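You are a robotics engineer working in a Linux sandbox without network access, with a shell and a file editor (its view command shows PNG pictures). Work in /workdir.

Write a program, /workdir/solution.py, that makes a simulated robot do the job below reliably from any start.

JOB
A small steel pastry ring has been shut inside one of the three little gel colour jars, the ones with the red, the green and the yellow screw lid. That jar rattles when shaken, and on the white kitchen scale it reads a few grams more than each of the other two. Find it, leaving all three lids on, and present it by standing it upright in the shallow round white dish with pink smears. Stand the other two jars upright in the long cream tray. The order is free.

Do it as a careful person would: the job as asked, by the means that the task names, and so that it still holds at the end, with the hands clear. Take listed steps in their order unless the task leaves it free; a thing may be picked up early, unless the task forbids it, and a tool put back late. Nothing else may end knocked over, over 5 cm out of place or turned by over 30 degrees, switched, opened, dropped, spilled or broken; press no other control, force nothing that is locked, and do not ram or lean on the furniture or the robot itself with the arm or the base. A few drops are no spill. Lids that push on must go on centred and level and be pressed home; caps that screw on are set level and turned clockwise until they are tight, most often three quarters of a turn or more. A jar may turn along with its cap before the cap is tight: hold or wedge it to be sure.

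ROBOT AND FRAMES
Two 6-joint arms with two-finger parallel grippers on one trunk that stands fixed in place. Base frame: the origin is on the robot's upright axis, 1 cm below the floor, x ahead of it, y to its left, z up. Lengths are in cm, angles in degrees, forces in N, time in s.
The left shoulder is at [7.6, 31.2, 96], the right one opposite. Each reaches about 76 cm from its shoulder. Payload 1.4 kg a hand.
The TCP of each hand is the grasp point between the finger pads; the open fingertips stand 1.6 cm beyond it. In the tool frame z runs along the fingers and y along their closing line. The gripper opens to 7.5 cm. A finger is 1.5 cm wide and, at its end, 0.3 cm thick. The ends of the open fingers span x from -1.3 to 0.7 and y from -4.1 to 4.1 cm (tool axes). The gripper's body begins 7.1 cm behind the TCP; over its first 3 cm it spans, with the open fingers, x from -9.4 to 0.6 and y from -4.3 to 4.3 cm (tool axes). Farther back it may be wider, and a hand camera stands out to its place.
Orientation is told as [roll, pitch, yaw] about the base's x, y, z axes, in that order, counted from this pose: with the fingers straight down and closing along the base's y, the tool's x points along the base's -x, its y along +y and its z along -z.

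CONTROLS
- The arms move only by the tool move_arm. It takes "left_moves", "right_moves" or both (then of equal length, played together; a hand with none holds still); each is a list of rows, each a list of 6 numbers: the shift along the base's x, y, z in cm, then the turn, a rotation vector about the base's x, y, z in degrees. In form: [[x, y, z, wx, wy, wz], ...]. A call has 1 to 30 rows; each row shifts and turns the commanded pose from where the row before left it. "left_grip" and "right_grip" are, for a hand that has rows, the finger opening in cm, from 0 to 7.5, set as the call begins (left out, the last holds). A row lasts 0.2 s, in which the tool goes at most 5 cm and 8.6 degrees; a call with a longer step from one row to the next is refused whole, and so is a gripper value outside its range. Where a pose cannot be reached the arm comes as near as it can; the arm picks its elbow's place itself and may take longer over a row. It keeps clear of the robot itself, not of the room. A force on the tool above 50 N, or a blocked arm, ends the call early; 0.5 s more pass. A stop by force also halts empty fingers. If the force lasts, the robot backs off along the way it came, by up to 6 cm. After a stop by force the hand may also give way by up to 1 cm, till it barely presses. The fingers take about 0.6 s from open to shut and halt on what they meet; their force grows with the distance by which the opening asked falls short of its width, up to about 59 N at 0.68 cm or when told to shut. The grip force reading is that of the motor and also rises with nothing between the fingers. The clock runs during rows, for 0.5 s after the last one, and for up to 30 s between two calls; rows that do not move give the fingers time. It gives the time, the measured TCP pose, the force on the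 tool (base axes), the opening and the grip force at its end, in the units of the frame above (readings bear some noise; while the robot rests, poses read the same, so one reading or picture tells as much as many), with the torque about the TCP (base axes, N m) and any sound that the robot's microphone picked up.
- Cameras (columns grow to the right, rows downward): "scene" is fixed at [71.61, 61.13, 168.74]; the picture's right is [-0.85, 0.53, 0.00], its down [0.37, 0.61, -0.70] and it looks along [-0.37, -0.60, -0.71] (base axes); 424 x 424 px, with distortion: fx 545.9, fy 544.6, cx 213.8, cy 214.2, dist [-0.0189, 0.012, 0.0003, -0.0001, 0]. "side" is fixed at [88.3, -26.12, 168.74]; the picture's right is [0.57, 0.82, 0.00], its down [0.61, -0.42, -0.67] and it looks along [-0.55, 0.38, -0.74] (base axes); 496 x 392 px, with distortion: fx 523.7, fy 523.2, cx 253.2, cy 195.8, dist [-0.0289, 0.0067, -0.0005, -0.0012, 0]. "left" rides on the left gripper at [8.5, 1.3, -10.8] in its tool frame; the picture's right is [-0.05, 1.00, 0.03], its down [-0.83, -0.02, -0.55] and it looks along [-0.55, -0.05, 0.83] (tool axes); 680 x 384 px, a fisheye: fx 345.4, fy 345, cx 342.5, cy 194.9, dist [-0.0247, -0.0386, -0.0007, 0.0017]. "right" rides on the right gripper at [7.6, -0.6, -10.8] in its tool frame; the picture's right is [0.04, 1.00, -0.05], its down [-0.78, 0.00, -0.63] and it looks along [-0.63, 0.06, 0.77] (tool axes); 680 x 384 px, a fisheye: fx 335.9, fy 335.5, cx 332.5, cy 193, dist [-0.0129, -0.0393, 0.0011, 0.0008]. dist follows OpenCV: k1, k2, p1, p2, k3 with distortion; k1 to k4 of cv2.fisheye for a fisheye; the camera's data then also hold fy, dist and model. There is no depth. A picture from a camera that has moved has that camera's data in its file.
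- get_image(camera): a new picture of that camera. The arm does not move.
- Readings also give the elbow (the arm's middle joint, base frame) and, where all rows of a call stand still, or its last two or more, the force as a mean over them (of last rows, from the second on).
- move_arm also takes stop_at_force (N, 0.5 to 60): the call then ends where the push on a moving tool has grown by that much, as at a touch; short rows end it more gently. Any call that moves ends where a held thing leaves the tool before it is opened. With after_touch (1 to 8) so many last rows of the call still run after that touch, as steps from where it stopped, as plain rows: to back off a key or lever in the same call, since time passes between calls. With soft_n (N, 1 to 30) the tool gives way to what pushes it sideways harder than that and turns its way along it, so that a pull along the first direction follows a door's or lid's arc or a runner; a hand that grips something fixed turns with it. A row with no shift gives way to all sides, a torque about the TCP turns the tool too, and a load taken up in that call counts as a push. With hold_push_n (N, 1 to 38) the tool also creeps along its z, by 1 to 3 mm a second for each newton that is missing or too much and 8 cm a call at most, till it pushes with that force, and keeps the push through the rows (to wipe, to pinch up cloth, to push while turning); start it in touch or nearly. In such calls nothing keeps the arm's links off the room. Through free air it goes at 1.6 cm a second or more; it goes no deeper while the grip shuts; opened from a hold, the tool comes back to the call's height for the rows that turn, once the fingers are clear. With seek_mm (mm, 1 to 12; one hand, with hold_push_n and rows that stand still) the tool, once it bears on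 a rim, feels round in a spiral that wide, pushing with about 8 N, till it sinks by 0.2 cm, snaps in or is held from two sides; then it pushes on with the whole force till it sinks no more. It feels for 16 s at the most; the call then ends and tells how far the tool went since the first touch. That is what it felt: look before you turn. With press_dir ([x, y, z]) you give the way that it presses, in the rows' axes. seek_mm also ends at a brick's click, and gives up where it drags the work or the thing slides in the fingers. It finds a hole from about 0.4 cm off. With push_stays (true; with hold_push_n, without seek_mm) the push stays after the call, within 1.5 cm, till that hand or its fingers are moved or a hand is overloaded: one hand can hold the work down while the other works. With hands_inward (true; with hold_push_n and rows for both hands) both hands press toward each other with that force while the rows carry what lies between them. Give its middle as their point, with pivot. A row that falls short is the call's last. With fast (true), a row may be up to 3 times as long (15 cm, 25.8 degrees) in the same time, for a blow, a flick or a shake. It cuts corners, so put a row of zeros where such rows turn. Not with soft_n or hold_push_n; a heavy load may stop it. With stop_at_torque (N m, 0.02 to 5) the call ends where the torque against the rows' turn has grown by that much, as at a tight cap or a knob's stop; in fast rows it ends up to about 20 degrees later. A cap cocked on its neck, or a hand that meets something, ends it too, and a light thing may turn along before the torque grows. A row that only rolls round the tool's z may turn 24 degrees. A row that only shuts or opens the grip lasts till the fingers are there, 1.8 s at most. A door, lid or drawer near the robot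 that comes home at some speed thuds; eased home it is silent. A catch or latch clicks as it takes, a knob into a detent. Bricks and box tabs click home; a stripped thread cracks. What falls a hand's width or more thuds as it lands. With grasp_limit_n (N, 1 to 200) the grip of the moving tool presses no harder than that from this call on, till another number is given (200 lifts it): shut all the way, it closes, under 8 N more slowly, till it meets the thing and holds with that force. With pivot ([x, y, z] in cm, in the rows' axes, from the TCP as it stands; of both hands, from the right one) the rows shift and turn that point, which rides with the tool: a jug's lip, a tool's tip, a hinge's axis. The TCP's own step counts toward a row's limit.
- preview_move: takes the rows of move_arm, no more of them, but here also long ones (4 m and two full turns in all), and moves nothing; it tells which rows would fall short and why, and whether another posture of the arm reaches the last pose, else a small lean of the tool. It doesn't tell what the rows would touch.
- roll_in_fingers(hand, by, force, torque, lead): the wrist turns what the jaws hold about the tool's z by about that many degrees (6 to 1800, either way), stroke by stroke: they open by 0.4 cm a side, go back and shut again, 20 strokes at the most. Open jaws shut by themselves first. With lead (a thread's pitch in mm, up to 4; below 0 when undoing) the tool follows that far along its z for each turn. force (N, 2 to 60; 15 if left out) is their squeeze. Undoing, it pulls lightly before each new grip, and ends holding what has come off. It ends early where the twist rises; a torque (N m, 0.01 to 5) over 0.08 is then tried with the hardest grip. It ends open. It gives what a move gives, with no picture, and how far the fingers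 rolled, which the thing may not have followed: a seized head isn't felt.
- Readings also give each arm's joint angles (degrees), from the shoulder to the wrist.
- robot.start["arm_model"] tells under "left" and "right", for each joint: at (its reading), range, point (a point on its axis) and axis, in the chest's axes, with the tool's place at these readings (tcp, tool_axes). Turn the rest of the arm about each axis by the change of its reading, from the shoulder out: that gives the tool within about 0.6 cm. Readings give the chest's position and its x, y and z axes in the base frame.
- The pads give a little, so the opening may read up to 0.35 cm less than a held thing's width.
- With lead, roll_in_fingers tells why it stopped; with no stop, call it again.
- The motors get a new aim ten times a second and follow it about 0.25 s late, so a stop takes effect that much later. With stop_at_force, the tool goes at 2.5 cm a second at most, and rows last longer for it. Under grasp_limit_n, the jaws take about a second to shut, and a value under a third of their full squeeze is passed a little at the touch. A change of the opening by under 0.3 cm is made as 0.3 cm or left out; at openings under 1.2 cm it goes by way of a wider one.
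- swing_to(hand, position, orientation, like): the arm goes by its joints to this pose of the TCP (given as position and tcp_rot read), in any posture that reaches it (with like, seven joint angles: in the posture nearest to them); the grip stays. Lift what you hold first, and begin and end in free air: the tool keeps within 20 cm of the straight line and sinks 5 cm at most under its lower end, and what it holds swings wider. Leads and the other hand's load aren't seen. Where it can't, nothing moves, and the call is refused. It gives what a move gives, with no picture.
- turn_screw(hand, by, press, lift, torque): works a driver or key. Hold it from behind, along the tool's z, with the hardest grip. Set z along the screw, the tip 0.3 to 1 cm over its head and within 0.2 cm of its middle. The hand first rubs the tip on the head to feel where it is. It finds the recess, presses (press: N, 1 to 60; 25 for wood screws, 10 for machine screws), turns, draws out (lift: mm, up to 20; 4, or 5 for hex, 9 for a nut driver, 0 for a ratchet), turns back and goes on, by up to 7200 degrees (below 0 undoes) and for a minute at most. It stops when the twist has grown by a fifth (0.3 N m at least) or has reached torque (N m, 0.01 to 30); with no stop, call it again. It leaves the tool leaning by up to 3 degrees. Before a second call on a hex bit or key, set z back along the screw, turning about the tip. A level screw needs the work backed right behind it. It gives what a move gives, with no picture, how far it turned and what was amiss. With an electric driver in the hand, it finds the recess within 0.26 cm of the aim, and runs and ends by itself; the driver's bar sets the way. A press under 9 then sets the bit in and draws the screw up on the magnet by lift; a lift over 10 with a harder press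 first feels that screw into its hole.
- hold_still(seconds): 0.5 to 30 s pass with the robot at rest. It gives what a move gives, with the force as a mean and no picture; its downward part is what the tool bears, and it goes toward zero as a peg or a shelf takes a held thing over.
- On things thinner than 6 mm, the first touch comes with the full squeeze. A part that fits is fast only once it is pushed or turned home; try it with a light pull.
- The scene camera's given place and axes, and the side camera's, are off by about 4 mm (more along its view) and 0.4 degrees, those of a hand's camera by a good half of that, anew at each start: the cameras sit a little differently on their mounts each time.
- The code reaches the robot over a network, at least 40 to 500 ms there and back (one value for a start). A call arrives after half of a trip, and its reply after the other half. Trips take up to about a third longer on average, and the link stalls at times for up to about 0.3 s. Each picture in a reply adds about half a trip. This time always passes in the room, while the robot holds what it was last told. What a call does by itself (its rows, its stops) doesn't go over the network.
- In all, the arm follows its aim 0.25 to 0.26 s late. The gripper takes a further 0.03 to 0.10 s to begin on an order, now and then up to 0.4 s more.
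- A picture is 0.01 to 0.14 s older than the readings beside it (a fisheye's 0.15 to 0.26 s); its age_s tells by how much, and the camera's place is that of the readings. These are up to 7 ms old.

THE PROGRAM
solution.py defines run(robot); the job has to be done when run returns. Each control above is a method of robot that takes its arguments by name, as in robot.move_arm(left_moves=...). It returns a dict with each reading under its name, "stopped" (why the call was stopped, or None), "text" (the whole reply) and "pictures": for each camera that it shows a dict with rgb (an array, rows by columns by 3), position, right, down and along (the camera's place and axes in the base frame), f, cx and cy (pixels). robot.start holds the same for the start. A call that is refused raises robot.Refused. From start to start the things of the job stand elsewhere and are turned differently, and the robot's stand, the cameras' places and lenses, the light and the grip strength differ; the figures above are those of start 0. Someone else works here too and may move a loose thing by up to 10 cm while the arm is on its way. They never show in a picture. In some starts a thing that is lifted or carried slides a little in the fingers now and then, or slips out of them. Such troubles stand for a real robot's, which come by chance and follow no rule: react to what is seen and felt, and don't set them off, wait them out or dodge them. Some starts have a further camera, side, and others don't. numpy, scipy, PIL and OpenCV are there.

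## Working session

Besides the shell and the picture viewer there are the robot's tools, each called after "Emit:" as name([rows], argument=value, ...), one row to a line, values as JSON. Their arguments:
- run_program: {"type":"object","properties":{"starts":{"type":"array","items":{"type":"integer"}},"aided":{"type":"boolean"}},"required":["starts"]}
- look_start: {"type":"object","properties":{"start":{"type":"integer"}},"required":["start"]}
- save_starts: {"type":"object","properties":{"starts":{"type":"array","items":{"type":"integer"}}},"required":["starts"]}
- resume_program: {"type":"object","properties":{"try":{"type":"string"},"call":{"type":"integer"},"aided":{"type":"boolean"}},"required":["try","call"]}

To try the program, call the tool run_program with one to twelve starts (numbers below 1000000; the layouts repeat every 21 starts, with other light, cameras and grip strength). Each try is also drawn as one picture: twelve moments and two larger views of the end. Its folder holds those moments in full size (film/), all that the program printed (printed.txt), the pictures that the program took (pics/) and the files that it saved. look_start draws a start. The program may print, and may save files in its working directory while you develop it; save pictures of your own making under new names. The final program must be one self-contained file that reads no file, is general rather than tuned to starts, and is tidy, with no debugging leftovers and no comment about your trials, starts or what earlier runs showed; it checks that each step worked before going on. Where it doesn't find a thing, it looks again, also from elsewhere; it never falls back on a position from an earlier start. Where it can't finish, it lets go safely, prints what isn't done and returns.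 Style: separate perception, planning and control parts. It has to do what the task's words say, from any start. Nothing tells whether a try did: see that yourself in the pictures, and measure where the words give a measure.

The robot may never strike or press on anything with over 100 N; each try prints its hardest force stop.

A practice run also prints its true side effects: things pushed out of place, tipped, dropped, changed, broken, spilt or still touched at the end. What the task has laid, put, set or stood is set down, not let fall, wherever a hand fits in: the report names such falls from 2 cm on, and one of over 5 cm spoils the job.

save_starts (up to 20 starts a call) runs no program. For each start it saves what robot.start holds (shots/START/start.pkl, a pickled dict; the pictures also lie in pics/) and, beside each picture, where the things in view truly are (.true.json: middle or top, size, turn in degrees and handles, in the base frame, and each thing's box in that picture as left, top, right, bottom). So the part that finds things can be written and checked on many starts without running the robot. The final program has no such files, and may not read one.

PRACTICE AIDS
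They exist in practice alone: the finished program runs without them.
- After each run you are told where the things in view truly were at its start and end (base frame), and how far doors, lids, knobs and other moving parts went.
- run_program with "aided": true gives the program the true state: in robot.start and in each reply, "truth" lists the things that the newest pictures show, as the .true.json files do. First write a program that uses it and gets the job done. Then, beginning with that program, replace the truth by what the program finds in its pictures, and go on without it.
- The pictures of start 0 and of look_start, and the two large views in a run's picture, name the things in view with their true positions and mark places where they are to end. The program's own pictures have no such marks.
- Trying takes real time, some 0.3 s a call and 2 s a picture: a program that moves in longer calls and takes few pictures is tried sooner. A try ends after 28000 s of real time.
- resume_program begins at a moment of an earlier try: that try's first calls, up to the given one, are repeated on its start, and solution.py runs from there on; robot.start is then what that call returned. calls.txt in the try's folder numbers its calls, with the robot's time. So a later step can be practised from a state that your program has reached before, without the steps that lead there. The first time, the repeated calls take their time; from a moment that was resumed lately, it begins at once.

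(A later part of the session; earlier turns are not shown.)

```bash
cd /workdir && ls dev dev/src && cmp solution.py dev/final_v3.py && wc -l solution.py dev/src/*.py && cat dev/build.sh && cat dev/ed.py
```

```text
dev:
a1.py
a2.py
a3.py
a4.py
a5.py
a6.py
build.sh
c_plan.bak
crop.py
ctl.py
e2.py
e3.py
e4.py
e5.py
e6.py
ed.py
final.py
final_v1.py
final_v3.py
glyph.pkl
harness.py
kin.py
lib.py
lookopt.py
m0.png
m1.png
mkw.py
mont.py
o1
o2
out.txt
see.py
show.py
slim.py
src
src_v1
src_v3
stub_job.py
summ.sh
ta.py
tab.py
td.pkl
td.py
td2.py
td3.py
td4.py
tf.pkl
tf.py
tf2.py
tg.py
tj.pkl
tj.py
tj2.py
tj3.py
topple.py
tp.py
tq.py
tr.py
ts.py
tu.py
u1.txt
u2.txt
worlds.pkl

dev/src:
a_model.py
b1_view.py
b2_jar.py
b3_flat.py
b4_survey.py
b5_close.py
b6_display.py
c_plan.py
d_ctl.py
e_job.py
  1637 solution.py
   220 dev/src/a_model.py
   152 dev/src/b1_view.py
   119 dev/src/b2_jar.py
    99 dev/src/b3_flat.py
   149 dev/src/b4_survey.py
    27 dev/src/b5_close.py
    59 dev/src/b6_display.py
   420 dev/src/c_plan.py
   119 dev/src/d_ctl.py
   271 dev/src/e_job.py
  3272 total
cd /workdir/dev
python3 -c "
import glob
open('final.py','w').write('\n\n\n'.join(open(f).read().strip('\n') for f in sorted(glob.glob('src/*.py')))+'\n')"
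if [ "$1" = dev ]; then cat final.py harness.py $2 > ../solution.py; else cp final.py ../solution.py; fi; python3 -c "exec(open('final.py').read())"; wc -l ../solution.py
def sub(f,a,b,n=1):
    f='/workdir/dev/'+f
    s=open(f).read(); assert s.count(a)>=1,(f,a); assert n is None or s.count(a)==n,(f,a,s.count(a)); open(f,'w').write(s.replace(a,b))
A,B1,B2,B3,B4,B5,B6,C,D,E=['src/'+n+'.py' for n in 'a_model b1_view b2_jar b3_flat b4_survey b5_close b6_display c_plan d_ctl e_job'.split()]
```

```bash
cd /workdir && cat dev/src/e*.py
```

```text
# ======================================================================================================
# The job
# ======================================================================================================

MOST_ERRANDS = 70
MOST_SETBACKS = 25


class Job:
    """Looks, runs one errand, and looks again, until the pictures show the job as done."""

    def __init__(self, robot):
        self.robot = robot
        self.arms = {hand: Arm(robot, hand) for hand in HANDS}
        self.geometries = {hand: arm.geometry for hand, arm in self.arms.items()}
        self.world = World()
        self.weights = {}
        self.turned_back = False  # whether the last approach ended because something had moved

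    # ---- Looking ----

    def view(self, camera):
        picture = self.robot.get_image(camera=camera)["pictures"][camera]
        return make_view(camera, picture, {hand: arm.posture for hand, arm in self.arms.items()})

    def close_view(self, arm):
        return self.view(arm.hand).corrected(turn_between(arm.reading.axes, arm.pose.axes), arm.geometry.offset)

    def look_over_counter(self):
        """Finds all things with both hands out of the way, from further lookouts if the first doesn't show them all."""
        found = set()
        for lookout in LOOKOUTS:
            for arm in self.arms.values():
                self.withdraw(arm, lookout)
            views = {camera: self.view(camera) for camera in self.robot.start["pictures"]}
            result = survey(views, self.world, COLOURS)
            seen = result.world
            if not seen.jars:
                continue
            for hand, arm in self.arms.items():
                correction = result.views[hand].pose.axes @ views[hand].pose.axes.T
                arm.geometry.skew = turn_matrix(turn_between(np.eye(3), correction) @ arm.reading.axes)
            self.world = seen.joined(self.world, [name for name in THINGS if not seen.has(name)])
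            found.update(filter(seen.has, THINGS))
            if len(found) == len(THINGS):
                return
        raise Setback("not found: " + ", ".join(name for name in THINGS if name not in found))

    def watch(self, arm, colours):
        """Looks with all cameras but the working hand's. Returns the things they see, and those that have moved."""
        views = {camera: self.view(camera) for camera in self.robot.start["pictures"] if camera != arm.hand}
        result, known = survey(views, self.world, colours), self.world
        seen = [name for name in result.groups if np.linalg.norm(result.world.place(name) - known.place(name)) < 13.0]
        moved = [name for name in seen if result.shows_moved(name, known)]
        self.world = known.joined(result.world, moved)
        return seen, moved

    def aim_at_jar(self, arm, colour, doubt):
        """Corrects the hand's readings by where its camera sees the jar. Returns by how much, or None if it doesn't."""
        jar = self.world.jars[colour]
        seen = spot_jar(self.close_view(arm), colour, jar, doubt)
        if seen is None:
            return None
        arm.geometry.offset += jar.middle - seen.middle
        return np.linalg.norm(jar.middle - seen.middle)

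    def aim_at_flat(self, arm, view, name):
        """Corrects the hand's readings by where its view shows a flat thing. Returns the rim's pose there, or None."""
        rim = spot_flat(view, self.world.flats[name], self.world.counter)
        if rim is not None:
            arm.geometry.offset += self.world.point(name) - rim.position
        return rim

    # ---- Handling ----

    def withdraw(self, arm, lookout=LOOKOUTS[0]):
        """Takes an empty hand up from among the things, and then to a lookout."""
        pose = arm.pose
        if self.world.counter is None:
            arm.travel(pose.shifted(max(arm.geometry.shoulder[1] + 6.0 - pose.position[2], 0.0) * UP))
        else:
            rise = rise_to_clear(self.world, pose)
            if rise > 1.0:
                arm.follow([stand_off(arm.geometry, pose, rise)], CARRY_SPEED)
        goal = lookout_pose(arm.geometry, *lookout)
        distance, angle = arm.command.gap_to(goal)
        if distance > 2.0 or angle > 6.0:
            arm.travel(goal)

    def plan(self, colour, goal):
        move = plan_move(self.geometries, self.world, colour, goal)
        if move is None:
            raise Setback(f"no hand can bring the {colour} jar to the {goal or 'counter'}")
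        return move

    def approach(self, arm, colour, grasp, opening=OPENING):
        """Brings the open hand high over a grasp, and makes sure that nothing has moved meanwhile."""
        if abs(arm.opening - opening) > 0.3:
            arm.grip(opening)
        arm.travel(stand_off(arm.geometry, grasp, rise_to_clear(self.world, grasp)))
        _, moved = self.watch(arm, COLOURS)
        self.turned_back = bool(moved) and not self.turned_back
        if self.turned_back:
            raise Setback("moved meanwhile: " + ", ".join(moved))
        self.aim_at_jar(arm, colour, 1.3)

    def close_in(self, arm, colour, goal, tolerance):
        """Goes to a pose near the jar and corrects it by the hand's camera. Returns whether that shows the jar."""
        arm.follow([goal], NEAR_SPEED)
        for _ in range(3):
            correction = self.aim_at_jar(arm, colour, 0.8)
            arm.settle(goal, tolerance)
            if correction is None or correction < 0.5:
                break
        return correction is not None

    def pick(self, arm, colour, grasp, held):
        """Grasps the jar and lifts it. Takes it as it should then be in tool axes, and returns it as it is."""
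        if not self.close_in(arm, colour, stand_off(arm.geometry, grasp, NEAR_RISE), 0.5):
            seen, moved = self.watch(arm, COLOURS)
            if moved or colour not in seen:
                raise Setback(f"the {colour} jar is not where it was")
        self.close_in(arm, colour, grasp, 0.15)
        arm.grip(0.0)
        if not arm.holds_jar:
            arm.geometry.offset = np.zeros(3)
            raise Setback(f"the fingers missed the {colour} jar")
        arm.follow([lifted(self.world, Pose(arm.pose.position, grasp.axes), held.in_base(grasp))], NEAR_SPEED)
        return self.see_held(arm, self.close_view(arm), colour, held)

    def see_held(self, arm, view, colour, held):
        """The held jar in tool axes, as the hand's view shows it now; it may have slid from where it was."""
        seen = spot_jar(view, colour, held.in_base(arm.pose), 0.5)
        return held if seen is None else seen.in_tool(arm.pose)

    def carry(self, arm, colour, held, axes, spot):
        begin = lifted(self.world, arm.pose, held.in_base(arm.pose))
        end = holding_at(held, axes, spot, self.world.counter + CARRY_HEIGHT)
        arm.carry(plan_carry(arm.geometry, self.world.without(colour), begin, end)[1])

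    def set_down(self, arm, held, axes, spot, doubt):
        """Lowers the held jar onto spot, feeling for the floor from doubt above it on, and lets go."""
        resting = holding_at(held, axes, spot, self.world.floor_at(spot))
        above = resting.shifted(doubt * UP)
        arm.follow([resting.shifted((arm.command.position[2] - resting.position[2] - 0.3) * UP), above], NEAR_SPEED)
        arm.settle(above, 0.3, axes=(1, 1, 0))
        if not arm.lower_to_touch(resting.position[2] - doubt - 1.4):
            raise Setback("the jar met nothing to stand on")
        arm.release()

    def deliver(self, arm, colour, held, move):
        """Stands the held jar on the move's goal, wherever that is by now; failing that, on the counter."""
        pitch, goal = np.degrees(np.arccos(-move.axes[2, 2])), move.goal
        others = [c for c in COLOURS if c != colour]
        self.watch(arm, others)
        for _ in range(4):
            world = self.world.without(colour)
            release = plan_release(arm.geometry, world, spots_on(world, goal), pitch) if goal else None
            if release is None:
                spots = [(spot, cost + np.linalg.norm(spot - move.spot)) for spot, cost in spots_on_counter(world)]
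                goal, release = None, plan_release(arm.geometry, world, spots, pitch)
            spot, axes = release or (self.world.place(colour), move.axes)
            self.carry(arm, colour, held, axes, spot)
            seen, moved = self.watch(arm, others)
            view = self.close_view(arm)
            held = self.see_held(arm, view, colour, held)
            if not moved and (goal is None or self.aim_at_flat(arm, view, goal) or goal in seen):
                break
            goal = goal if moved else None
        self.set_down(arm, held, axes, spot, 1.1)

    def shift_jar(self, colour, goal):
        """Makes one move that brings a standing jar to its goal, or nearer to it."""
        move = self.plan(colour, goal)
        arm = self.arms[move.hand]
        self.approach(arm, colour, Pose(self.world.jars[colour].lid, move.axes))
        move, jar = self.plan(colour, goal), self.world.jars[colour]
        if move.hand == arm.hand:
            grasp = Pose(jar.lid, move.axes)
            self.deliver(arm, colour, self.pick(arm, colour, grasp, jar.in_tool(grasp)), move)

    def raise_jar(self, colour):
        """Makes one move that stands a fallen jar up, or lays it so that the next move can."""
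        turnover = plan_turnover(self.geometries, self.world, colour)
        if turnover is None:
            raise Setback(f"no hand gets at the fallen {colour} jar")
        arm, axes, spot = self.arms[turnover.hand], turnover.release.axes, turnover.placed.middle[:2]
        self.approach(arm, colour, turnover.grasp, turnover.opening)
        held = self.pick(arm, colour, turnover.grasp, turnover.held)
        self.carry(arm, colour, held, axes, spot)
        view = self.close_view(arm)
        held = self.see_held(arm, view, colour, held)
        self.aim_at_flat(arm, view, min(SHAPES, key=lambda name: self.world.flats[name].outside_by(spot)))
        self.set_down(arm, held, axes, spot, 1.8)

    def read_scale(self):
        """The grams on the scale's display, once two pictures from different sides agree on them."""
        scale, readings = self.world.flats["scale"], []
        for end in (1, -1):
            display = np.append(scale.to_base([-end * DISPLAY_FROM_CENTRE, 0.0]), self.world.counter + scale.shape.rim)
            arm = min(self.arms.values(), key=lambda arm: np.linalg.norm(arm.geometry.base - display))
            for pose in reading_poses(arm.geometry, display):
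                arm.travel(pose)
                view = self.close_view(arm)
                rim = self.aim_at_flat(arm, view, "scale")
                if rim is not None:
                    top = end * rim.axes[:, 0]
                    grams = read_display(view, rim.position - DISPLAY_FROM_CENTRE * top, azimuth_of(top))
                    if grams and grams in readings:
                        return grams
                    readings.append(grams)
            self.withdraw(arm)
        raise Setback("the scale's display can't be read")

    def let_go(self):
        """Stands down whatever a hand still holds, right where it is."""
        for arm in self.arms.values():
            if arm.holds_jar:
                arm.lower_to_touch(self.world.counter + LID_LEVEL - 2.5)
            arm.release()

    # ---- From start to end ----

    def run_errand(self):
        """Looks at the counter and does what comes next. Returns False if nothing is left to do."""
        self.let_go()
        self.look_over_counter()
        errand = next_errand(self.world, self.weights)
        if errand is None:
            return False
        colour, goal = errand
        if goal == "raise":
            self.raise_jar(colour)
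        elif goal == "read":
            self.weights[colour] = self.read_scale()
            print(f"The {colour} jar weighs {self.weights[colour]} g.")
            if len(self.weights) == len(COLOURS) and heavy_jar(self.weights) is None:
                self.weights = {}
                raise Setback("no jar weighs more than both others")
        else:
            self.shift_jar(colour, goal)
        return True

    def undone(self):
        heavy = heavy_jar(self.weights)
        if heavy is None:
            return "the jar with the ring isn't found, and the jars aren't sorted"
        goals = {colour: "dish" if colour == heavy else "tray" for colour in COLOURS}
        return ", ".join(f"the {colour} jar isn't in the {goal}" for colour, goal in goals.items()
                         if not stands_on(self.world, colour, goal)) or "the last check is missing"

    def run(self):
        setbacks = 0
        for _ in range(MOST_ERRANDS):
            try:
                if not self.run_errand():
                    print(f"Done: the {heavy_jar(self.weights)} jar stands in the dish, the other two in the tray.")
                    return
            except Setback as setback:
                print(f"Setback: {setback}.")
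                setbacks += 1
                if setbacks == MOST_SETBACKS:
                    break
        with suppress(Setback):
            self.let_go()
            self.look_over_counter()
        print(f"Not done: {self.undone()}.")


def run(robot):
    Job(robot).run()
```

```bash
cd /workdir && cat dev/src/c_plan.py
```

```text
# ======================================================================================================
# Planning
# ======================================================================================================

OPENING = 5.8  # finger opening on the way to and from a jar
CARRY_HEIGHT = 3.9  # of a carried jar's foot over the counter: above the rims, yet low
PITCHES = np.arange(10.0, 59.0, 2.0)
SWINGS = np.array([0.0, -12.0, 12.0, -25.0, 25.0, -40.0, 40.0, -60.0, 60.0])  # hand's azimuth against the arm's
EXTRA_MOVE_COST = 5.0
CLEAR_RISE, NEAR_RISE = 7.5, 3.5  # heights over a grasp: clear of all things, and close enough to aim


class ArmGeometry:
    """What one arm can reach, the room that its hand takes up, and how far its readings are off."""

    def __init__(self, start, hand):
        model = start["arm_model"][hand]
        points = np.array(model["point"]) + start["chest position"]
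        shoulder, elbow, wrist = points[1], points[3], points[4]
        yaw_axis = np.array(model["axis"][5])
        knuckle = points[5] + yaw_axis * ((wrist - points[5]) @ yaw_axis)
        self.base = points[0] * [1, 1, 0]
        self.shoulder = np.array([np.linalg.norm((shoulder - self.base)[:2]), shoulder[2]])
        self.links = [np.linalg.norm(v) for v in (elbow - shoulder, wrist - elbow, knuckle - wrist)]
        self.elbow_straight = model["at"][3] - np.degrees(np.arccos(unit(elbow - shoulder) @ unit(wrist - elbow)))
        self.tcp_offset = np.array(model["tool_axes"]) @ (np.array(model["tcp"]) + start["chest position"] - knuckle)
        self.ranges = np.array(model["range"])[[1, 3, 4, 5, 6]]
        pose, picture = posture_in(start, hand).tool, start["pictures"][hand]
        self.lens = pose.axes.T @ (picture["position"] - pose.position)
        self.gaze = pose.axes.T @ picture["along"]
        self.offset, self.skew = np.zeros(3), np.eye(3)  # from reading to truth: in base axes, in tool axes

    def true_pose(self, reading):
        return Pose(reading.position + self.offset, reading.axes @ self.skew)

    def reading_at(self, pose):
        return Pose(pose.position - self.offset, pose.axes @ self.skew.T)

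    def azimuth(self, point):
        return azimuth_of(point[..., :2] - self.base[:2])

    def reaches(self, poses, spare=1.0):
        """Whether the poses lie within the joints' ranges, with more to spare the larger spare is."""
        upper, fore, last = self.links
        reading = self.reading_at(poses)
        knuckle = reading.position - reading.axes @ self.tcp_offset - self.base
        out = heading(azimuth_of(knuckle))
        tool_x, tool_z = reading.axes[..., 0], reading.axes[..., 2]
        pitch = np.arctan2((tool_z * out).sum(-1), -tool_z[..., 2])
        yaw = np.arcsin(np.clip((tool_z * np.cross(UP, out)).sum(-1), -1, 1))
        unrolled = -np.cos(pitch)[..., None] * out - np.sin(pitch)[..., None] * UP
        roll = np.arctan2((tool_x * np.cross(tool_z, unrolled)).sum(-1), (tool_x * unrolled).sum(-1))
        ahead = (knuckle * out).sum(-1) - self.shoulder[0] - last * np.sin(pitch)
        above = knuckle[..., 2] - self.shoulder[1] + last * np.cos(pitch)
        span = np.hypot(ahead, above)
        bend = np.arccos(np.clip((span ** 2 - upper ** 2 - fore ** 2) / (2 * upper * fore), -1, 1))
        lean = np.arctan2(ahead, above) - np.arctan2(fore * np.sin(bend), upper + fore * np.cos(bend))
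        elbow = bend + np.radians(self.elbow_straight)
        joints = np.degrees(np.stack([lean, elbow, np.pi - pitch - lean - elbow, yaw + np.pi / 2, roll], axis=-1))
        within = (joints > self.ranges[:, 0] + 3 * spare) & (joints < self.ranges[:, 1] - 3 * spare)
        return within.all(axis=-1) & (span < upper + fore - 0.5 * spare)

    def hand_balls(self):
        """Balls that cover the shut hand and its camera: x, y, z in tool axes, radius, the side a finger opens to."""
        finger = ((0.2, 1.3, 0.3), (-0.6, 1.3, 0.3), (0.2, 0.2, 0.45), (-1.3, 0.2, 0.4), (0.0, -1.2, 0.7),
                  (-2.2, -1.2, 0.5), (-0.3, -2.8, 1.0), (-3.6, -2.8, 0.7), (-0.6, -4.6, 1.35), (-6.0, -4.6, 0.9))
        balls = [[x, side * radius, z, radius, side] for side in (-1, 1) for x, z, radius in finger]
        balls += [[-8.4, y, -8.1, 1.3, 0] for y in (-3.3, -1.1, 1.1, 3.3)]
        camera = self.lens - 1.1 * self.gaze
        return np.array(balls + [[*camera, 1.7, 0], [*(camera - [2.5, 0, 0]), 0.8, 0], [-10.0, 0.0, -16.5, 3.5, 0]])


def free_room(world, points):
    """Distance from each point to the nearest known thing, the counter included."""
    height = points[..., 2] - world.counter
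    room = height
    for flat in world.flats.values():
        s, outside = flat.shape, flat.outside_by(points)
        off_wall = np.maximum(np.abs(outside + s.wall / 2) - s.wall / 2, 0)
        room = np.minimum(room, np.hypot(off_wall, np.maximum(height - s.rim, 0)))
        room = np.minimum(room, np.hypot(np.maximum(outside, 0), np.maximum(height - s.floor, 0)))
    for jar in world.jars.values():
        along = (points - jar.middle) @ jar.axis
        across = np.linalg.norm(points - jar.middle - along[..., None] * jar.axis, axis=-1)
        radius = np.where(along > 0.2, LID_RADIUS, JAR_RADIUS)
        room = np.minimum(room, np.hypot(np.maximum(across - radius, 0), np.maximum(np.abs(along) - JAR_HEIGHT / 2, 0)))
    return room


def stand_off(geometry, grasp, rise):
    """A pose on the hand's way to and from a grasp: higher by rise, and nearer to the arm's base along the jaws."""
    inward, closing = -0.6 * heading(geometry.azimuth(grasp.position)), grasp.axes[..., 1]
    return grasp.shifted(rise * (UP + inward - closing * (closing * inward).sum(axis=-1, keepdims=True)))


def rise_to_clear(world, pose):
    return world.floor_at(pose.position) + LID_LEVEL + CLEAR_RISE - pose.position[2]


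def hand_room(geometry, world, poses, opening):
    """The least room around the hand in each pose. The fingertips are aimed by sight, so theirs counts threefold."""
    balls = geometry.hand_balls()
    opened = balls[:, :3] + np.multiply.outer(opening, np.outer(balls[:, 4], [0.0, 0.5, 0.0]))
    centres = poses.position[..., None, :] + opened @ np.swapaxes(poses.axes, -1, -2)
    return ((free_room(world, centres) - balls[:, 3]) * np.where(balls[:, 2] > 1.0, 3.0, 1.0)).min(axis=-1)


def pose_costs(geometry, world, poses, opening=OPENING):
    """How awkward it is to take or leave a jar with the hand in each of these poses."""
    poses = Pose(np.broadcast_to(poses.position, poses.axes.shape[:-1]), poses.axes)
    costs, possible = np.full(poses.axes.shape[:-2], np.inf), geometry.reaches(poses, 0.8)
    way = [stand_off(geometry, poses[possible], rise) for rise in (0.0, NEAR_RISE / 2, NEAR_RISE)]
    opening = np.broadcast_to(opening, possible.shape)[possible]
    room = np.min([hand_room(geometry, world, pose, opening) for pose in way], axis=0)
    needed = way[0], way[-1], way[0].shifted(CARRY_HEIGHT * UP)
    reached = [np.all([geometry.reaches(pose, spare) for pose in needed], axis=0) for spare in (0.8, 1.6, 2.6)]
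    cost = 12.0 * np.maximum(1.3 - room, 0) ** 2 + 10.0 * ~reached[0] + 2.0 * ~reached[1] + 0.7 * ~reached[2]
    costs[possible] = np.where(room > 0.15, cost, np.inf)
    return costs


def upright_costs(geometry, world, spot, pitches=PITCHES):
    """For a jar that stands at spot: the least cost at each pitch, and the hand's azimuth that gives it."""
    position = np.append(spot[:2], world.floor_at(spot) + LID_LEVEL)
    azimuths = geometry.azimuth(position) + SWINGS
    cost = pose_costs(geometry, world, Pose(position, tool_axes(azimuths, pitches[:, None])))
    cost = cost + (SWINGS / 45.0) ** 2 + (np.maximum(pitches[:, None] - 15.0, 0) / 25.0) ** 2
    return cost.min(axis=1), azimuths[cost.argmin(axis=1)]


def keeps_apart(world, spot, distance):
    return all(np.linalg.norm(spot[:2] - jar.middle[:2]) > distance for jar in world.jars.values())


def spots_on(world, name):
    """Free places for a jar on a flat thing, each with a cost that grows away from the best ones."""
    flat = world.flats[name]
    if name == "dish":
        local = [((0.0, 0.0), 0.0)]
    elif name == "tray":
        local = [((s, 0.0), ((abs(s) - 4.5) / 1.8) ** 2) for s in np.arange(-6.0, 6.1, 1.5)]
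    else:
        local = [((s, t), (s * s + t * t) / 16.0) for s in (-3.5, 0.0, 3.5) for t in (-3.5, 0.0, 3.5)]
    return [(flat.to_base(p), cost) for p, cost in local if keeps_apart(world, flat.to_base(p), 5.5)]


def spots_on_counter(world):
    """Bare places on the counter where a jar can wait, with a cost for being near to other things."""
    room = np.min([flat.outside_by(world.bare) for flat in world.flats.values()]
                  + [np.linalg.norm(world.bare - jar.middle[:2], axis=1) - 4.0 for jar in world.jars.values()], axis=0)
    return [(spot, max(4.5 - r, 0) ** 2) for spot, r in zip(world.bare, room) if r > JAR_RADIUS + 1.2]


@dataclass(frozen=True)
class Move:
    """One hand takes a jar and stands it on the flat thing named by goal, or at spot on the counter."""
    cost: float
    hand: str
    axes: np.ndarray
    goal: str
    spot: np.ndarray


def plan_move(geometries, world, colour, goal):
    """The next move that brings a jar toward its goal: straight there, or to where a new grasp gets it there."""
    others = world.without(colour)

    def costs_at(spot):
        return {hand: upright_costs(geometries[hand], others, spot) for hand in HANDS}

    def best_move(taking, leaving, name):
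        moves = []
        for spot, spot_cost, costs in leaving:
            for hand in HANDS:
                total = taking[hand][0] + costs[hand][0] + spot_cost
                k = total.argmin()
                moves.append(Move(total[k], hand, tool_axes(taking[hand][1][k], PITCHES[k]), name, spot))
        return min(moves, key=lambda move: move.cost, default=Move(np.inf, None, None, name, None))

    here = costs_at(world.jars[colour].middle)
    ends = [(spot, cost, costs_at(spot)) for spot, cost in spots_on(others, goal)] if goal else []
    best = best_move(here, ends, goal)
    if best.cost > EXTRA_MOVE_COST:
        for spot, cost in spots_on_counter(others):
            stop = costs_at(spot)
            first = best_move(here, [(spot, cost, stop)], None)
            total = first.cost + (EXTRA_MOVE_COST + best_move(stop, ends, goal).cost if goal else 0.0)
            if total < best.cost:
                best = replace(first, cost=total)
    return best if np.isfinite(best.cost) else None


def plan_release(geometry, world, spots, pitch):
    """The best of the spots for a jar that is held at this pitch, with the tool axes there; None if none will do."""
    options = []
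    for spot, spot_cost in spots:
        cost, azimuth = upright_costs(geometry, world, spot, np.array([pitch]))
        options.append((cost[0] + spot_cost, spot, tool_axes(azimuth[0], pitch)))
    best = min(options, key=lambda option: option[0], default=(np.inf,))
    return best[1:] if np.isfinite(best[0]) else None


def lifted(world, pose, jar):
    """The pose of a hand that holds this jar, raised until the jar's lowest point is at the carrying height."""
    return pose.shifted((world.counter + CARRY_HEIGHT - jar.lowest) * UP)


def holding_at(held, axes, spot, height):
    """The hand's pose that has the held jar (given in tool axes) over spot, with its lowest point at this height."""
    jar = held.in_base(Pose(np.zeros(3), axes))
    return Pose(np.append(spot - jar.middle[:2], height - jar.lowest), axes)


def carry_costs(geometry, world, begin, vias, end):
    """For each point to go by: the way's length, more where it is tight, near the counter's edge or out of reach."""
    shares = np.linspace(0.0, 1.0, 25)
    weights = [np.interp(shares, [0.0, 0.5, 1.0], corner)[:, None] for corner in np.eye(3)]
    points = weights[0] * begin.position + weights[1] * vias[:, None] + weights[2] * end.position
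    way = Pose(points, np.array([begin.toward(end, share).axes for share in shares]))
    tight = np.maximum(1.5 - hand_room(geometry, world, way, 2 * LID_RADIUS), 0)
    for jar in world.jars.values():
        tight = np.maximum(tight, 2.5 + 2 * JAR_RADIUS - np.linalg.norm(points[..., :2] - jar.middle[:2], axis=-1))
    front_y, front_x = np.transpose(sorted((flat.centre[1], flat.centre[0]) for flat in world.flats.values()))
    edgeward = np.maximum(np.interp(points[..., 1], front_y, front_x) - points[..., 0], 0)
    first, second = np.linalg.norm(vias - begin.position, axis=1), np.linalg.norm(end.position - vias, axis=1)
    return (first + second + 0.2 * np.abs(first - second) + 30.0 * tight.max(axis=1) ** 2
            + (3.0 * tight ** 2 + 0.4 * edgeward + 200.0 * ~geometry.reaches(way, 0.5)).sum(axis=1))


def plan_carry(geometry, world, begin, end):
    """The cost and the poses of a way from begin to end that keeps the hand and its jar off the other things."""
    halfway, steps = begin.toward(end, 0.5), np.arange(-16.0, 16.1, 2.0)
    rise = abs(end.position[2] - begin.position[2]) / 2
    vias = halfway.position + np.array([[x, y, rise] for x in steps for y in steps])
    costs = carry_costs(geometry, world, begin, vias, end)
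    return costs.min(), [begin, Pose(vias[costs.argmin()], halfway.axes), end]


# ---- A jar that has fallen over ----

MOST_LEAN = 18.0  # a jar that is let go with this lean still rocks onto its foot
FINGERTIP = np.array([0.2, 0.0, 1.3])


@dataclass(frozen=True)
class Holds:
    """Ways to hold a jar that lies with its middle at the origin and its lid toward x."""
    poses: Pose
    openings: np.ndarray
    costs: np.ndarray
    lean_costs: np.ndarray  # of standing a jar up that is held by one hold (row) as if it were by another (column)


def make_holds():
    """Holds by the lid, by the body and by the two ends, which get shallower as the fingers point farther ahead."""
    lying, rows = Jar(np.zeros(3), axis_at(LYING_TILT, 0.0)), []
    kinds = (  # hand's azimuth, its pitches, fingertips' level and their heights over the axis, opening, cost
        (0.0, (-74, -13), 3.4, (-0.65, 0.0), 5.2, 0.0), (180.0, (14, 75), 3.4, (-0.65, 0.0), 5.2, 0.0),
        (0.0, (-74, 63), 0.9, (-0.8, 0.1), 5.4, 1.0), (180.0, (-42, 75), 0.8, (-0.8, 0.1), 5.4, 1.0),
        (90.0, (-42, 63), 2.25, (-0.3, 0.9), 6.4, 2.0), (-90.0, (-42, 63), 2.25, (-0.3, 0.9), 6.4, 2.0))
    for kind, (azimuth, pitches, level, heights, opening, cost) in enumerate(kinds):
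        for pitch in np.arange(*pitches, 4.0):
            axes, height = tool_axes(azimuth, pitch), np.interp(pitch, (44.0, 60.0), heights)
            position = lying.at_level(level) + height * UP - axes @ FINGERTIP
            rows.append((position, axes, opening, cost + ((height - heights[0]) / 0.35) ** 2, kind, pitch))
    positions, axes, openings, costs, kind, pitch = map(np.array, zip(*rows))
    leans = np.abs(pitch[:, None] - pitch)
    lean_costs = np.where((kind[:, None] == kind) & (leans <= MOST_LEAN), (leans / 10.0) ** 2, np.inf)
    return Holds(Pose(positions, axes), openings, costs, lean_costs)


HOLDS = make_holds()


@dataclass(frozen=True)
class Turnover:
    """One hand takes a fallen jar and leaves it as placed: standing, or lying better for the next grasp."""
    cost: float
    hand: str
    opening: float
    grasp: Pose
    held: Jar  # in tool axes
    release: Pose
    placed: Jar


def holding_poses(geometry, world, jar, rolls):
    """For each hold on a jar that lies or stands so: the least cost of the rolls about its axis, and that pose."""
    angles = [(azimuth_of(jar.axis), jar.tilt, roll) for roll in rolls]
    turns = Rotation.from_euler("ZYZ", angles, degrees=True).as_matrix() @ turn_matrix([0.0, -LYING_TILT, 0.0])
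    poses = Pose(jar.middle + np.einsum("rij,hj->hri", turns, HOLDS.poses.position), turns @ HOLDS.poses.axes[:, None])
    costs = pose_costs(geometry, world, poses, HOLDS.openings[:, None]) + (poses.axes[..., 2, 1] / 0.2) ** 2
    best = np.arange(len(costs)), costs.argmin(axis=1)
    return costs[best], poses[best]


def resting_places(geometries, world, near):
    """Ways to leave a fallen jar: the hand, each hold's cost till the jar stands, each hold's pose, and the jar."""
    spots = spots_on(world, "tray") + [(spot, cost) for spot, cost in spots_on(world, "scale") if cost == 0.0]
    for spot, cost in sorted(spots_on_counter(world), key=lambda option: option[1]):
        if all(np.linalg.norm(spot - taken) > 3.5 for taken, _ in spots):
            spots.append((spot, cost))

    def placements(axes, rolls):
        for spot, spot_cost in spots:
            cost = 0.5 * spot_cost + np.linalg.norm(spot - near) / 15.0
            for axis in axes:
                jar = Jar(np.append(spot, world.floor_at(spot) - Jar(np.zeros(3), axis).lowest), axis)
                yield jar, cost, {hand: holding_poses(geometries[hand], world, jar, rolls) for hand in HANDS}

    places = []
    for jar, cost, holds in placements([UP], np.arange(0.0, 360.0, 15.0)):
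        for hand, (costs, poses) in holds.items():
            leaning = HOLDS.lean_costs + costs
            places.append((hand, HOLDS.costs + cost + leaning.min(axis=1), poses[leaning.argmin(axis=1)], jar))
    to_stand = {hand: np.min([place[1] for place in places if place[0] == hand], axis=0, initial=np.inf)
                for hand in HANDS}
    for jar, cost, holds in placements([axis_at(LYING_TILT, azimuth) for azimuth in range(0, 360, 20)], [0.0]):
        cost += EXTRA_MOVE_COST + min((holds[hand][0] + to_stand[hand]).min() for hand in HANDS)
        places += [(hand, HOLDS.costs + cost + costs, poses, jar) for hand, (costs, poses) in holds.items()]
    return places


def plan_turnover(geometries, world, colour):
    """The next step in standing a fallen jar up again; None if no hand gets at it."""
    others, fallen, options = world.without(colour), world.jars[colour], []
    places = resting_places(geometries, others, world.place(colour))
    rolls = (0.0, -10.0, 10.0) if abs(fallen.tilt - LYING_TILT) < 15.0 else np.arange(0.0, 360.0, 10.0)
    for askew in (0.0, -12.0, 12.0, -24.0, 24.0):  # the closing fingers turn the jar straight
        jar = Jar(fallen.middle, turn_matrix(askew * UP) @ fallen.axis)
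        grasps = {hand: holding_poses(geometries[hand], others, jar, rolls) for hand in HANDS}
        for hand, costs, poses, placed in places:
            total = grasps[hand][0] + costs + (askew / 10.0) ** 2
            k = total.argmin()
            if np.isfinite(total[k]):
                grasp = grasps[hand][1][k]
                options.append(Turnover(total[k], hand, HOLDS.openings[k], grasp, jar.in_tool(grasp), poses[k], placed))

    def cost_with_way(option):
        way_cost, _ = plan_carry(geometries[option.hand], others, lifted(world, option.grasp, fallen),
                                 lifted(world, option.release, option.placed))
        return option.cost + 0.1 * way_cost

    return min(sorted(options, key=lambda option: option.cost)[:15], key=cost_with_way, default=None)


# ---- Where to look from ----

def within_reach(geometry, pose, spare=1.0):
    """The pose, with the fingers raised outward as far as the arm needs to get there."""
    across = np.cross(heading(geometry.azimuth(pose.position)), UP)
    for angle in np.arange(0.0, 60.0, 1.0):
        axes = turn_matrix(angle * across) @ pose.axes
        if geometry.reaches(Pose(pose.position, axes), spare):
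            return Pose(pose.position, axes)
    raise Setback("a place is out of the arm's reach")


LOOKOUTS = ((21.0, 6.0, 15.0, 14.0, 31.0), (24.0, 8.0, 21.0, 35.0, 22.0), (22.0, -6.0, 22.0, 0.0, 18.0),
            (36.0, 8.0, 18.0, 50.0, 28.0))  # ahead of the arm's base, aside, above its shoulder, turned inward, pitch


def lookout_pose(geometry, ahead, aside, rise, inward, pitch):
    """A pose beside the work from which the hand's camera overlooks the counter, however it sits on its bracket."""
    side = np.sign(geometry.base[1])
    gaze = tool_axes(0.0, pitch) @ geometry.gaze
    over_tcp = np.arctan2(-geometry.gaze[0], geometry.gaze[2]) - np.arctan2(geometry.lens[0], -geometry.lens[2])
    axes = tool_axes(-side * inward - azimuth_of(gaze), pitch - 0.6 * np.degrees(over_tcp))
    return within_reach(geometry, Pose(geometry.base + [ahead, aside * side, geometry.shoulder[1] + rise], axes), 1.5)


def reading_poses(geometry, point):
    """Poses from which the hand's camera sees a point at close range past the fingers, each from another side."""
    poses = []
    for aside, swing in ((6.0, 0.0), (0.0, 0.0), (-6.0, 0.0), (5.0, 30.0), (-5.0, -30.0), (11.0, 0.0), (-11.0, 0.0)):
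        axes = tool_axes(geometry.azimuth(point) + swing, np.arange(0.0, 36.0, 3.0))
        positions = point - axes @ [0.0, aside, 10.5]
        poses += [Pose(positions[k], axes[k]) for k in np.flatnonzero(geometry.reaches(Pose(positions, axes), 1.5))[:1]]
    return poses


# ---- The order of the work ----

def stands_on(world, colour, name):
    """Whether the jar stands upright on the floor of this flat thing."""
    jar, flat = world.jars[colour], world.flats[name]
    return jar.upright and flat.outside_by(jar.middle) < -(flat.shape.wall + JAR_RADIUS - 0.4)


def heavy_jar(weights):
    """The colour of the jar with the ring, as far as the weights so far tell; else None."""
    ranked = sorted(weights, key=weights.get, reverse=True)
    lead = weights[ranked[0]] - weights[ranked[1]] if len(ranked) > 1 else 0
    return ranked[0] if lead >= (1 if len(ranked) == len(COLOURS) else 4) else None


def next_errand(world, weights):
    """A jar's colour and what is next for it, or None if the job is done.

    That is "raise", "read", or where it is to go: a flat thing's name, or None for the counter.
    """
    heavy, scale = heavy_jar(weights), world.flats["scale"]
    on = {name: [c for c in COLOURS if world.flats[name].outside_by(world.point(c)) < 1.0] for name in SHAPES}
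    fallen = [colour for colour in COLOURS if not world.jars[colour].upright]
    unweighed = [colour for colour in COLOURS if colour not in weights]
    if fallen:
        return fallen[0], "raise"
    if len(on["scale"]) == 1 and on["scale"][0] in unweighed:
        colour = on["scale"][0]
        off_display = abs(scale.to_local(world.point(colour))[0]) < DISPLAY_FROM_CENTRE - 3.5
        return colour, "read" if stands_on(world, colour, "scale") and off_display else "scale"
    if heavy and not stands_on(world, heavy, "dish"):
        intruders = [colour for colour in on["dish"] if colour != heavy]
        return (intruders[0], None) if intruders else (heavy, "dish")
    if on["scale"]:
        colour = max(on["scale"], key=lambda c: c in weights)
        return colour, "tray" if colour in weights else None
    if unweighed:
        return min(unweighed, key=lambda c: scale.outside_by(world.point(c))), "scale"
    return next(((c, "tray") for c in COLOURS if c != heavy and not stands_on(world, c, "tray")), None)
```

```bash
cd /workdir && cat dev/src/d_ctl.py dev/src/a_model.py
```

```text
# ======================================================================================================
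# Control
# ======================================================================================================

GRIP_FORCE = 30.0
TOUCH_LAG = 1.1  # a hand that trails its command by more than its joints' friction explains rests on something
ROW_TIME = 0.2
FREE_SPEED, CARRY_SPEED, NEAR_SPEED = 18.0, 8.0, 5.0  # cm a second


def steps_between(begin, poses, speed):
    """Poses one row apart on the straight lines from begin through the poses."""
    for end in poses:
        distance, angle = begin.gap_to(end)
        count = int(np.ceil(max(distance / (speed * ROW_TIME), angle / min(0.5 * speed, 6.0), 1)))
        yield from [begin.toward(end, (k + 1) / count) for k in range(count)]
        begin = end


class Arm:
    """Moves one arm to true poses in the base frame and keeps its newest readings."""

    def __init__(self, robot, hand):
        self.robot, self.hand, self.reply = robot, hand, robot.start
        self.geometry = ArmGeometry(robot.start, hand)
        self._commanded, self._squeezing = self.reading, False

    @property
    def posture(self):
        return posture_in(self.reply, self.hand)

    @property
    def reading(self):
        return self.posture.tool

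    @property
    def pose(self):
        return self.geometry.true_pose(self.reading)

    @property
    def command(self):
        return self.geometry.true_pose(self._commanded)

    @property
    def opening(self):
        return self.reply[self.hand + "_opening"]

    @property
    def holds_jar(self):
        pressing = self._squeezing and self.reply[self.hand + "_gripper_force"] > 5.0
        return pressing and 2.0 < self.opening < JAR_HEIGHT + 0.6

    def _send(self, rows, **options):
        try:
            self.reply = self.robot.move_arm(**{self.hand + "_moves": np.asarray(rows, float).tolist()}, **options)
        except self.robot.Refused as refusal:
            raise Setback(f"the {self.hand} arm refused a move ({refusal})") from refusal

    def grip(self, opening):
        self._send(np.zeros((1, 6)), grasp_limit_n=GRIP_FORCE, **{self.hand + "_grip": float(opening)})
        self._squeezing = opening == 0.0
        if self.reply["stopped"]:
            self._commanded = self.reading

    def release(self):
        """Opens shut fingers just wide enough to leave a jar free between them."""
        if self._squeezing:
            self.grip(min(max(self.opening, 2 * LID_RADIUS) + 2.1, 7.5))

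    def follow(self, poses, speed, spare=0.15):
        """Goes through the poses on straight lines; the fingers rise a little wherever the wrist needs it."""
        steps = [within_reach(self.geometry, step, spare) for step in steps_between(self.command, poses, speed)]
        steps = [self._commanded, *steps_between(self._commanded, map(self.geometry.reading_at, steps), 1.2 * speed)]
        rows = [np.append(b.position - a.position, turn_between(a.axes, b.axes)) for a, b in zip(steps, steps[1:])]
        for first in range(0, len(rows), 30):
            self._send(rows[first:first + 30])
            self._commanded = steps[min(first + 30, len(rows))]
            distance, angle = self._commanded.gap_to(self.reading)
            if self.reply["stopped"] or "out of reach" in self.reply["text"] or distance > 3.0 or angle > 8.0:
                self._commanded = self.reading
                raise Setback(f"the {self.hand} arm stopped short ({self.reply['stopped'] or 'pose not reached'})")

    def travel(self, pose):
        self.follow([pose], FREE_SPEED, spare=0.6)

    def settle(self, pose, tolerance, axes=(1, 1, 1)):
        """Takes out what the joints' friction has left between the hand and the pose, along the chosen base axes."""
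        for _ in range(3):
            now = self.pose
            miss = (pose.position - now.position) * axes
            aim = Pose(self.command.position + miss, pose.axes @ now.axes.T @ self.command.axes)
            if (np.linalg.norm(miss) < tolerance and now.gap_to(pose)[1] < 1.5) or aim.gap_to(pose)[0] > 2.0:
                return
            self.follow([aim], NEAR_SPEED)

    def carry(self, poses):
        """Goes from the first pose through the others, in short stretches that each make up for the arm's sag."""
        self.settle(poses[0], 0.4, axes=UP)
        steps = list(steps_between(poses[0], poses[1:], CARRY_SPEED))
        for first in range(0, len(steps), 3):
            sag = np.clip(self.command.position[2] - self.pose.position[2], 0.0, 1.6)
            self.follow([step.shifted(sag * UP) for step in steps[first:first + 3]], 1.5 * CARRY_SPEED)
            if not self.holds_jar:
                raise Setback("the jar slipped out of the fingers")

    def lower_to_touch(self, lowest):
        """Goes down in small steps until the hand no longer follows; False if it gets below lowest first."""
        step, lag = 0.35, 0.0
        while self.pose.position[2] > lowest:
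            before = self.pose.position[2]
            self.follow([self.command.shifted(-step * UP)], NEAR_SPEED)
            sunk = before - self.pose.position[2]
            lag = lag + step - sunk if sunk < 0.7 * step else 0.0
            if lag > TOUCH_LAG:
                self.follow([self.command.shifted(0.6 * lag * UP)], NEAR_SPEED)
                return True
        return False


"""Find the gel colour jar that hides the ring by weighing the jars, stand it in the dish and the others in the tray.

The file has five parts: the model of the things, perception, planning, control and the job's own logic.
Lengths are in cm and angles in degrees, in the robot's base frame.
"""
from contextlib import suppress
from dataclasses import dataclass, field, replace

import cv2
import numpy as np
from scipy import ndimage, optimize
from scipy.spatial.transform import Rotation

# ======================================================================================================
# Model of the things
# ======================================================================================================

UP = np.array([0.0, 0.0, 1.0])
FINGERS_DOWN = np.diag([-1.0, 1.0, -1.0])
HANDS = ("left", "right")
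COLOURS = ("red", "green", "yellow")

JAR_RADIUS = 1.8
JAR_HEIGHT = 4.5
LID_RADIUS = 1.5
LYING_TILT = 94.0
LID_LEVEL = 3.9  # where the fingers take a standing jar, above its foot


class Setback(Exception):
    """A step did not work; the job looks at the counter anew and goes on from what it sees."""


def unit(v):
    return v / np.linalg.norm(v, axis=-1, keepdims=True)


def heading(azimuth):
    """Level unit vector at this azimuth."""
    a = np.radians(azimuth)
    return np.stack([np.cos(a), np.sin(a), np.zeros_like(a)], axis=-1)


def azimuth_of(v):
    return np.degrees(np.arctan2(v[..., 1], v[..., 0]))


def axis_at(tilt, azimuth):
    return np.cos(np.radians(tilt)) * UP + np.sin(np.radians(tilt)) * heading(azimuth)


def turn_matrix(turn):
    return Rotation.from_rotvec(turn, degrees=True).as_matrix()


def turn_between(axes_from, axes_to):
    return Rotation.from_matrix(axes_to @ axes_from.T).as_rotvec(degrees=True)


def tool_axes(azimuth, pitch):
    """Tool axes (columns) with a level closing line and the fingers raised by pitch toward azimuth."""
    azimuth, pitch = np.broadcast_arrays(azimuth, np.radians(pitch))
    ahead, sin, cos = heading(azimuth), np.sin(pitch)[..., None], np.cos(pitch)[..., None]
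    return np.stack([-cos * ahead - sin * UP, np.cross(UP, ahead), sin * ahead - cos * UP], axis=-1)


@dataclass(frozen=True)
class Pose:
    """One pose, or an array of them."""
    position: np.ndarray
    axes: np.ndarray

    def __getitem__(self, index):
        return Pose(self.position[index], self.axes[index])

    def shifted(self, shift):
        return Pose(self.position + shift, self.axes)

    def toward(self, other, share):
        return Pose(self.position + share * (other.position - self.position),
                    turn_matrix(share * turn_between(self.axes, other.axes)) @ self.axes)

    def gap_to(self, other):
        """Distance and angle to another pose."""
        return np.linalg.norm(other.position - self.position), np.linalg.norm(turn_between(self.axes, other.axes))


@dataclass(frozen=True)
class Posture:
    """An arm as its readings tell it."""
    tool: Pose
    elbow: np.ndarray
    opening: float


def posture_in(reply, hand):
    turn = Rotation.from_euler("xyz", reply[hand + "_tcp_rot"], degrees=True).as_matrix()
    tool = Pose(np.array(reply[hand + "_position"], float), turn @ FINGERS_DOWN)
    return Posture(tool, np.array(reply[hand + "_elbow"], float), reply[hand + "_opening"])


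@dataclass(frozen=True)
class Shape:
    """A low, wide thing whose outline is a rectangle with round corners."""
    half_length: float
    half_width: float
    corner: float
    rim: float  # height of the outline
    floor: float  # height at which a jar stands on it
    wall: float  # width of the raised border


SHAPES = {
    "dish": Shape(4.95, 4.95, 4.95, 1.4, 0.3, 1.6),
    "tray": Shape(10.75, 5.75, 1.0, 1.4, 0.3, 0.8),
    "scale": Shape(11.0, 8.5, 2.0, 1.8, 1.8, 0.5),
}
THINGS = (*COLOURS, *SHAPES)


@dataclass(frozen=True)
class Flat:
    """The dish, the tray or the scale as it stands; yaw is the azimuth of its long side."""
    shape: Shape
    centre: np.ndarray
    yaw: float

    def _axes(self):
        return heading(np.array([self.yaw, self.yaw + 90.0]))[:, :2]

    def to_base(self, local):
        return self.centre + np.asarray(local, float) @ self._axes()

    def to_local(self, points):
        return (points[..., :2] - self.centre) @ self._axes().T

    def outside_by(self, points):
        """Signed level distance from the outline, negative within it."""
        s = self.shape
        d = np.abs(self.to_local(points)) - [s.half_length - s.corner, s.half_width - s.corner]
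        return np.linalg.norm(np.maximum(d, 0), axis=-1) + np.minimum(d.max(axis=-1), 0) - s.corner


@dataclass(frozen=True)
class Jar:
    middle: np.ndarray
    axis: np.ndarray  # from the foot to the lid

    def at_level(self, level):
        return self.middle + (level - JAR_HEIGHT / 2) * self.axis

    def in_tool(self, pose):
        return Jar((self.middle - pose.position) @ pose.axes, self.axis @ pose.axes)

    def in_base(self, pose):
        return Jar(pose.position + pose.axes @ self.middle, pose.axes @ self.axis)

    @property
    def foot(self):
        return self.at_level(0.0)

    @property
    def lid(self):
        return self.at_level(LID_LEVEL)

    @property
    def lowest(self):
        lean = np.linalg.norm(self.axis[:2])
        return min(self.foot[2] - JAR_RADIUS * lean, self.at_level(JAR_HEIGHT)[2] - LID_RADIUS * lean)

    @property
    def tilt(self):
        return np.degrees(np.arccos(np.clip(self.axis[2], -1, 1)))

    @property
    def upright(self):
        return self.tilt < 10.0


@dataclass
class World:
    counter: float = None  # height of the counter's top
    jars: dict = field(default_factory=dict)
    flats: dict = field(default_factory=dict)
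    area: np.ndarray = ()  # corners of the part of the counter in which the things have been seen
    bare: np.ndarray = None  # points in that area with nothing on them

    def flat_under(self, point, margin=0.0):
        """Name of the flat thing that has this point at least margin within its outline, or None."""
        return next((name for name, flat in self.flats.items() if flat.outside_by(point) < -margin), None)

    def step_at(self, point):
        """How much higher than on the counter a jar stands at this point."""
        name = self.flat_under(point)
        return SHAPES[name].floor if name else 0.0

    def floor_at(self, point):
        return self.counter + self.step_at(point)

    def has(self, name):
        return name in self.jars or name in self.flats

    def point(self, name):
        """A jar's middle, or the centre of a flat thing's rim."""
        if name in self.jars:
            return self.jars[name].middle
        return np.append(self.flats[name].centre, self.counter + SHAPES[name].rim)

    def place(self, name):
        return self.point(name)[:2]

    def joined(self, other, names):
        """This world with the named things as the other one has them."""
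        return replace(self, jars={**self.jars, **{n: other.jars[n] for n in names if n in other.jars}},
                       flats={**self.flats, **{n: other.flats[n] for n in names if n in other.flats}})

    def without(self, colour):
        return replace(self, jars={c: jar for c, jar in self.jars.items() if c != colour})
```

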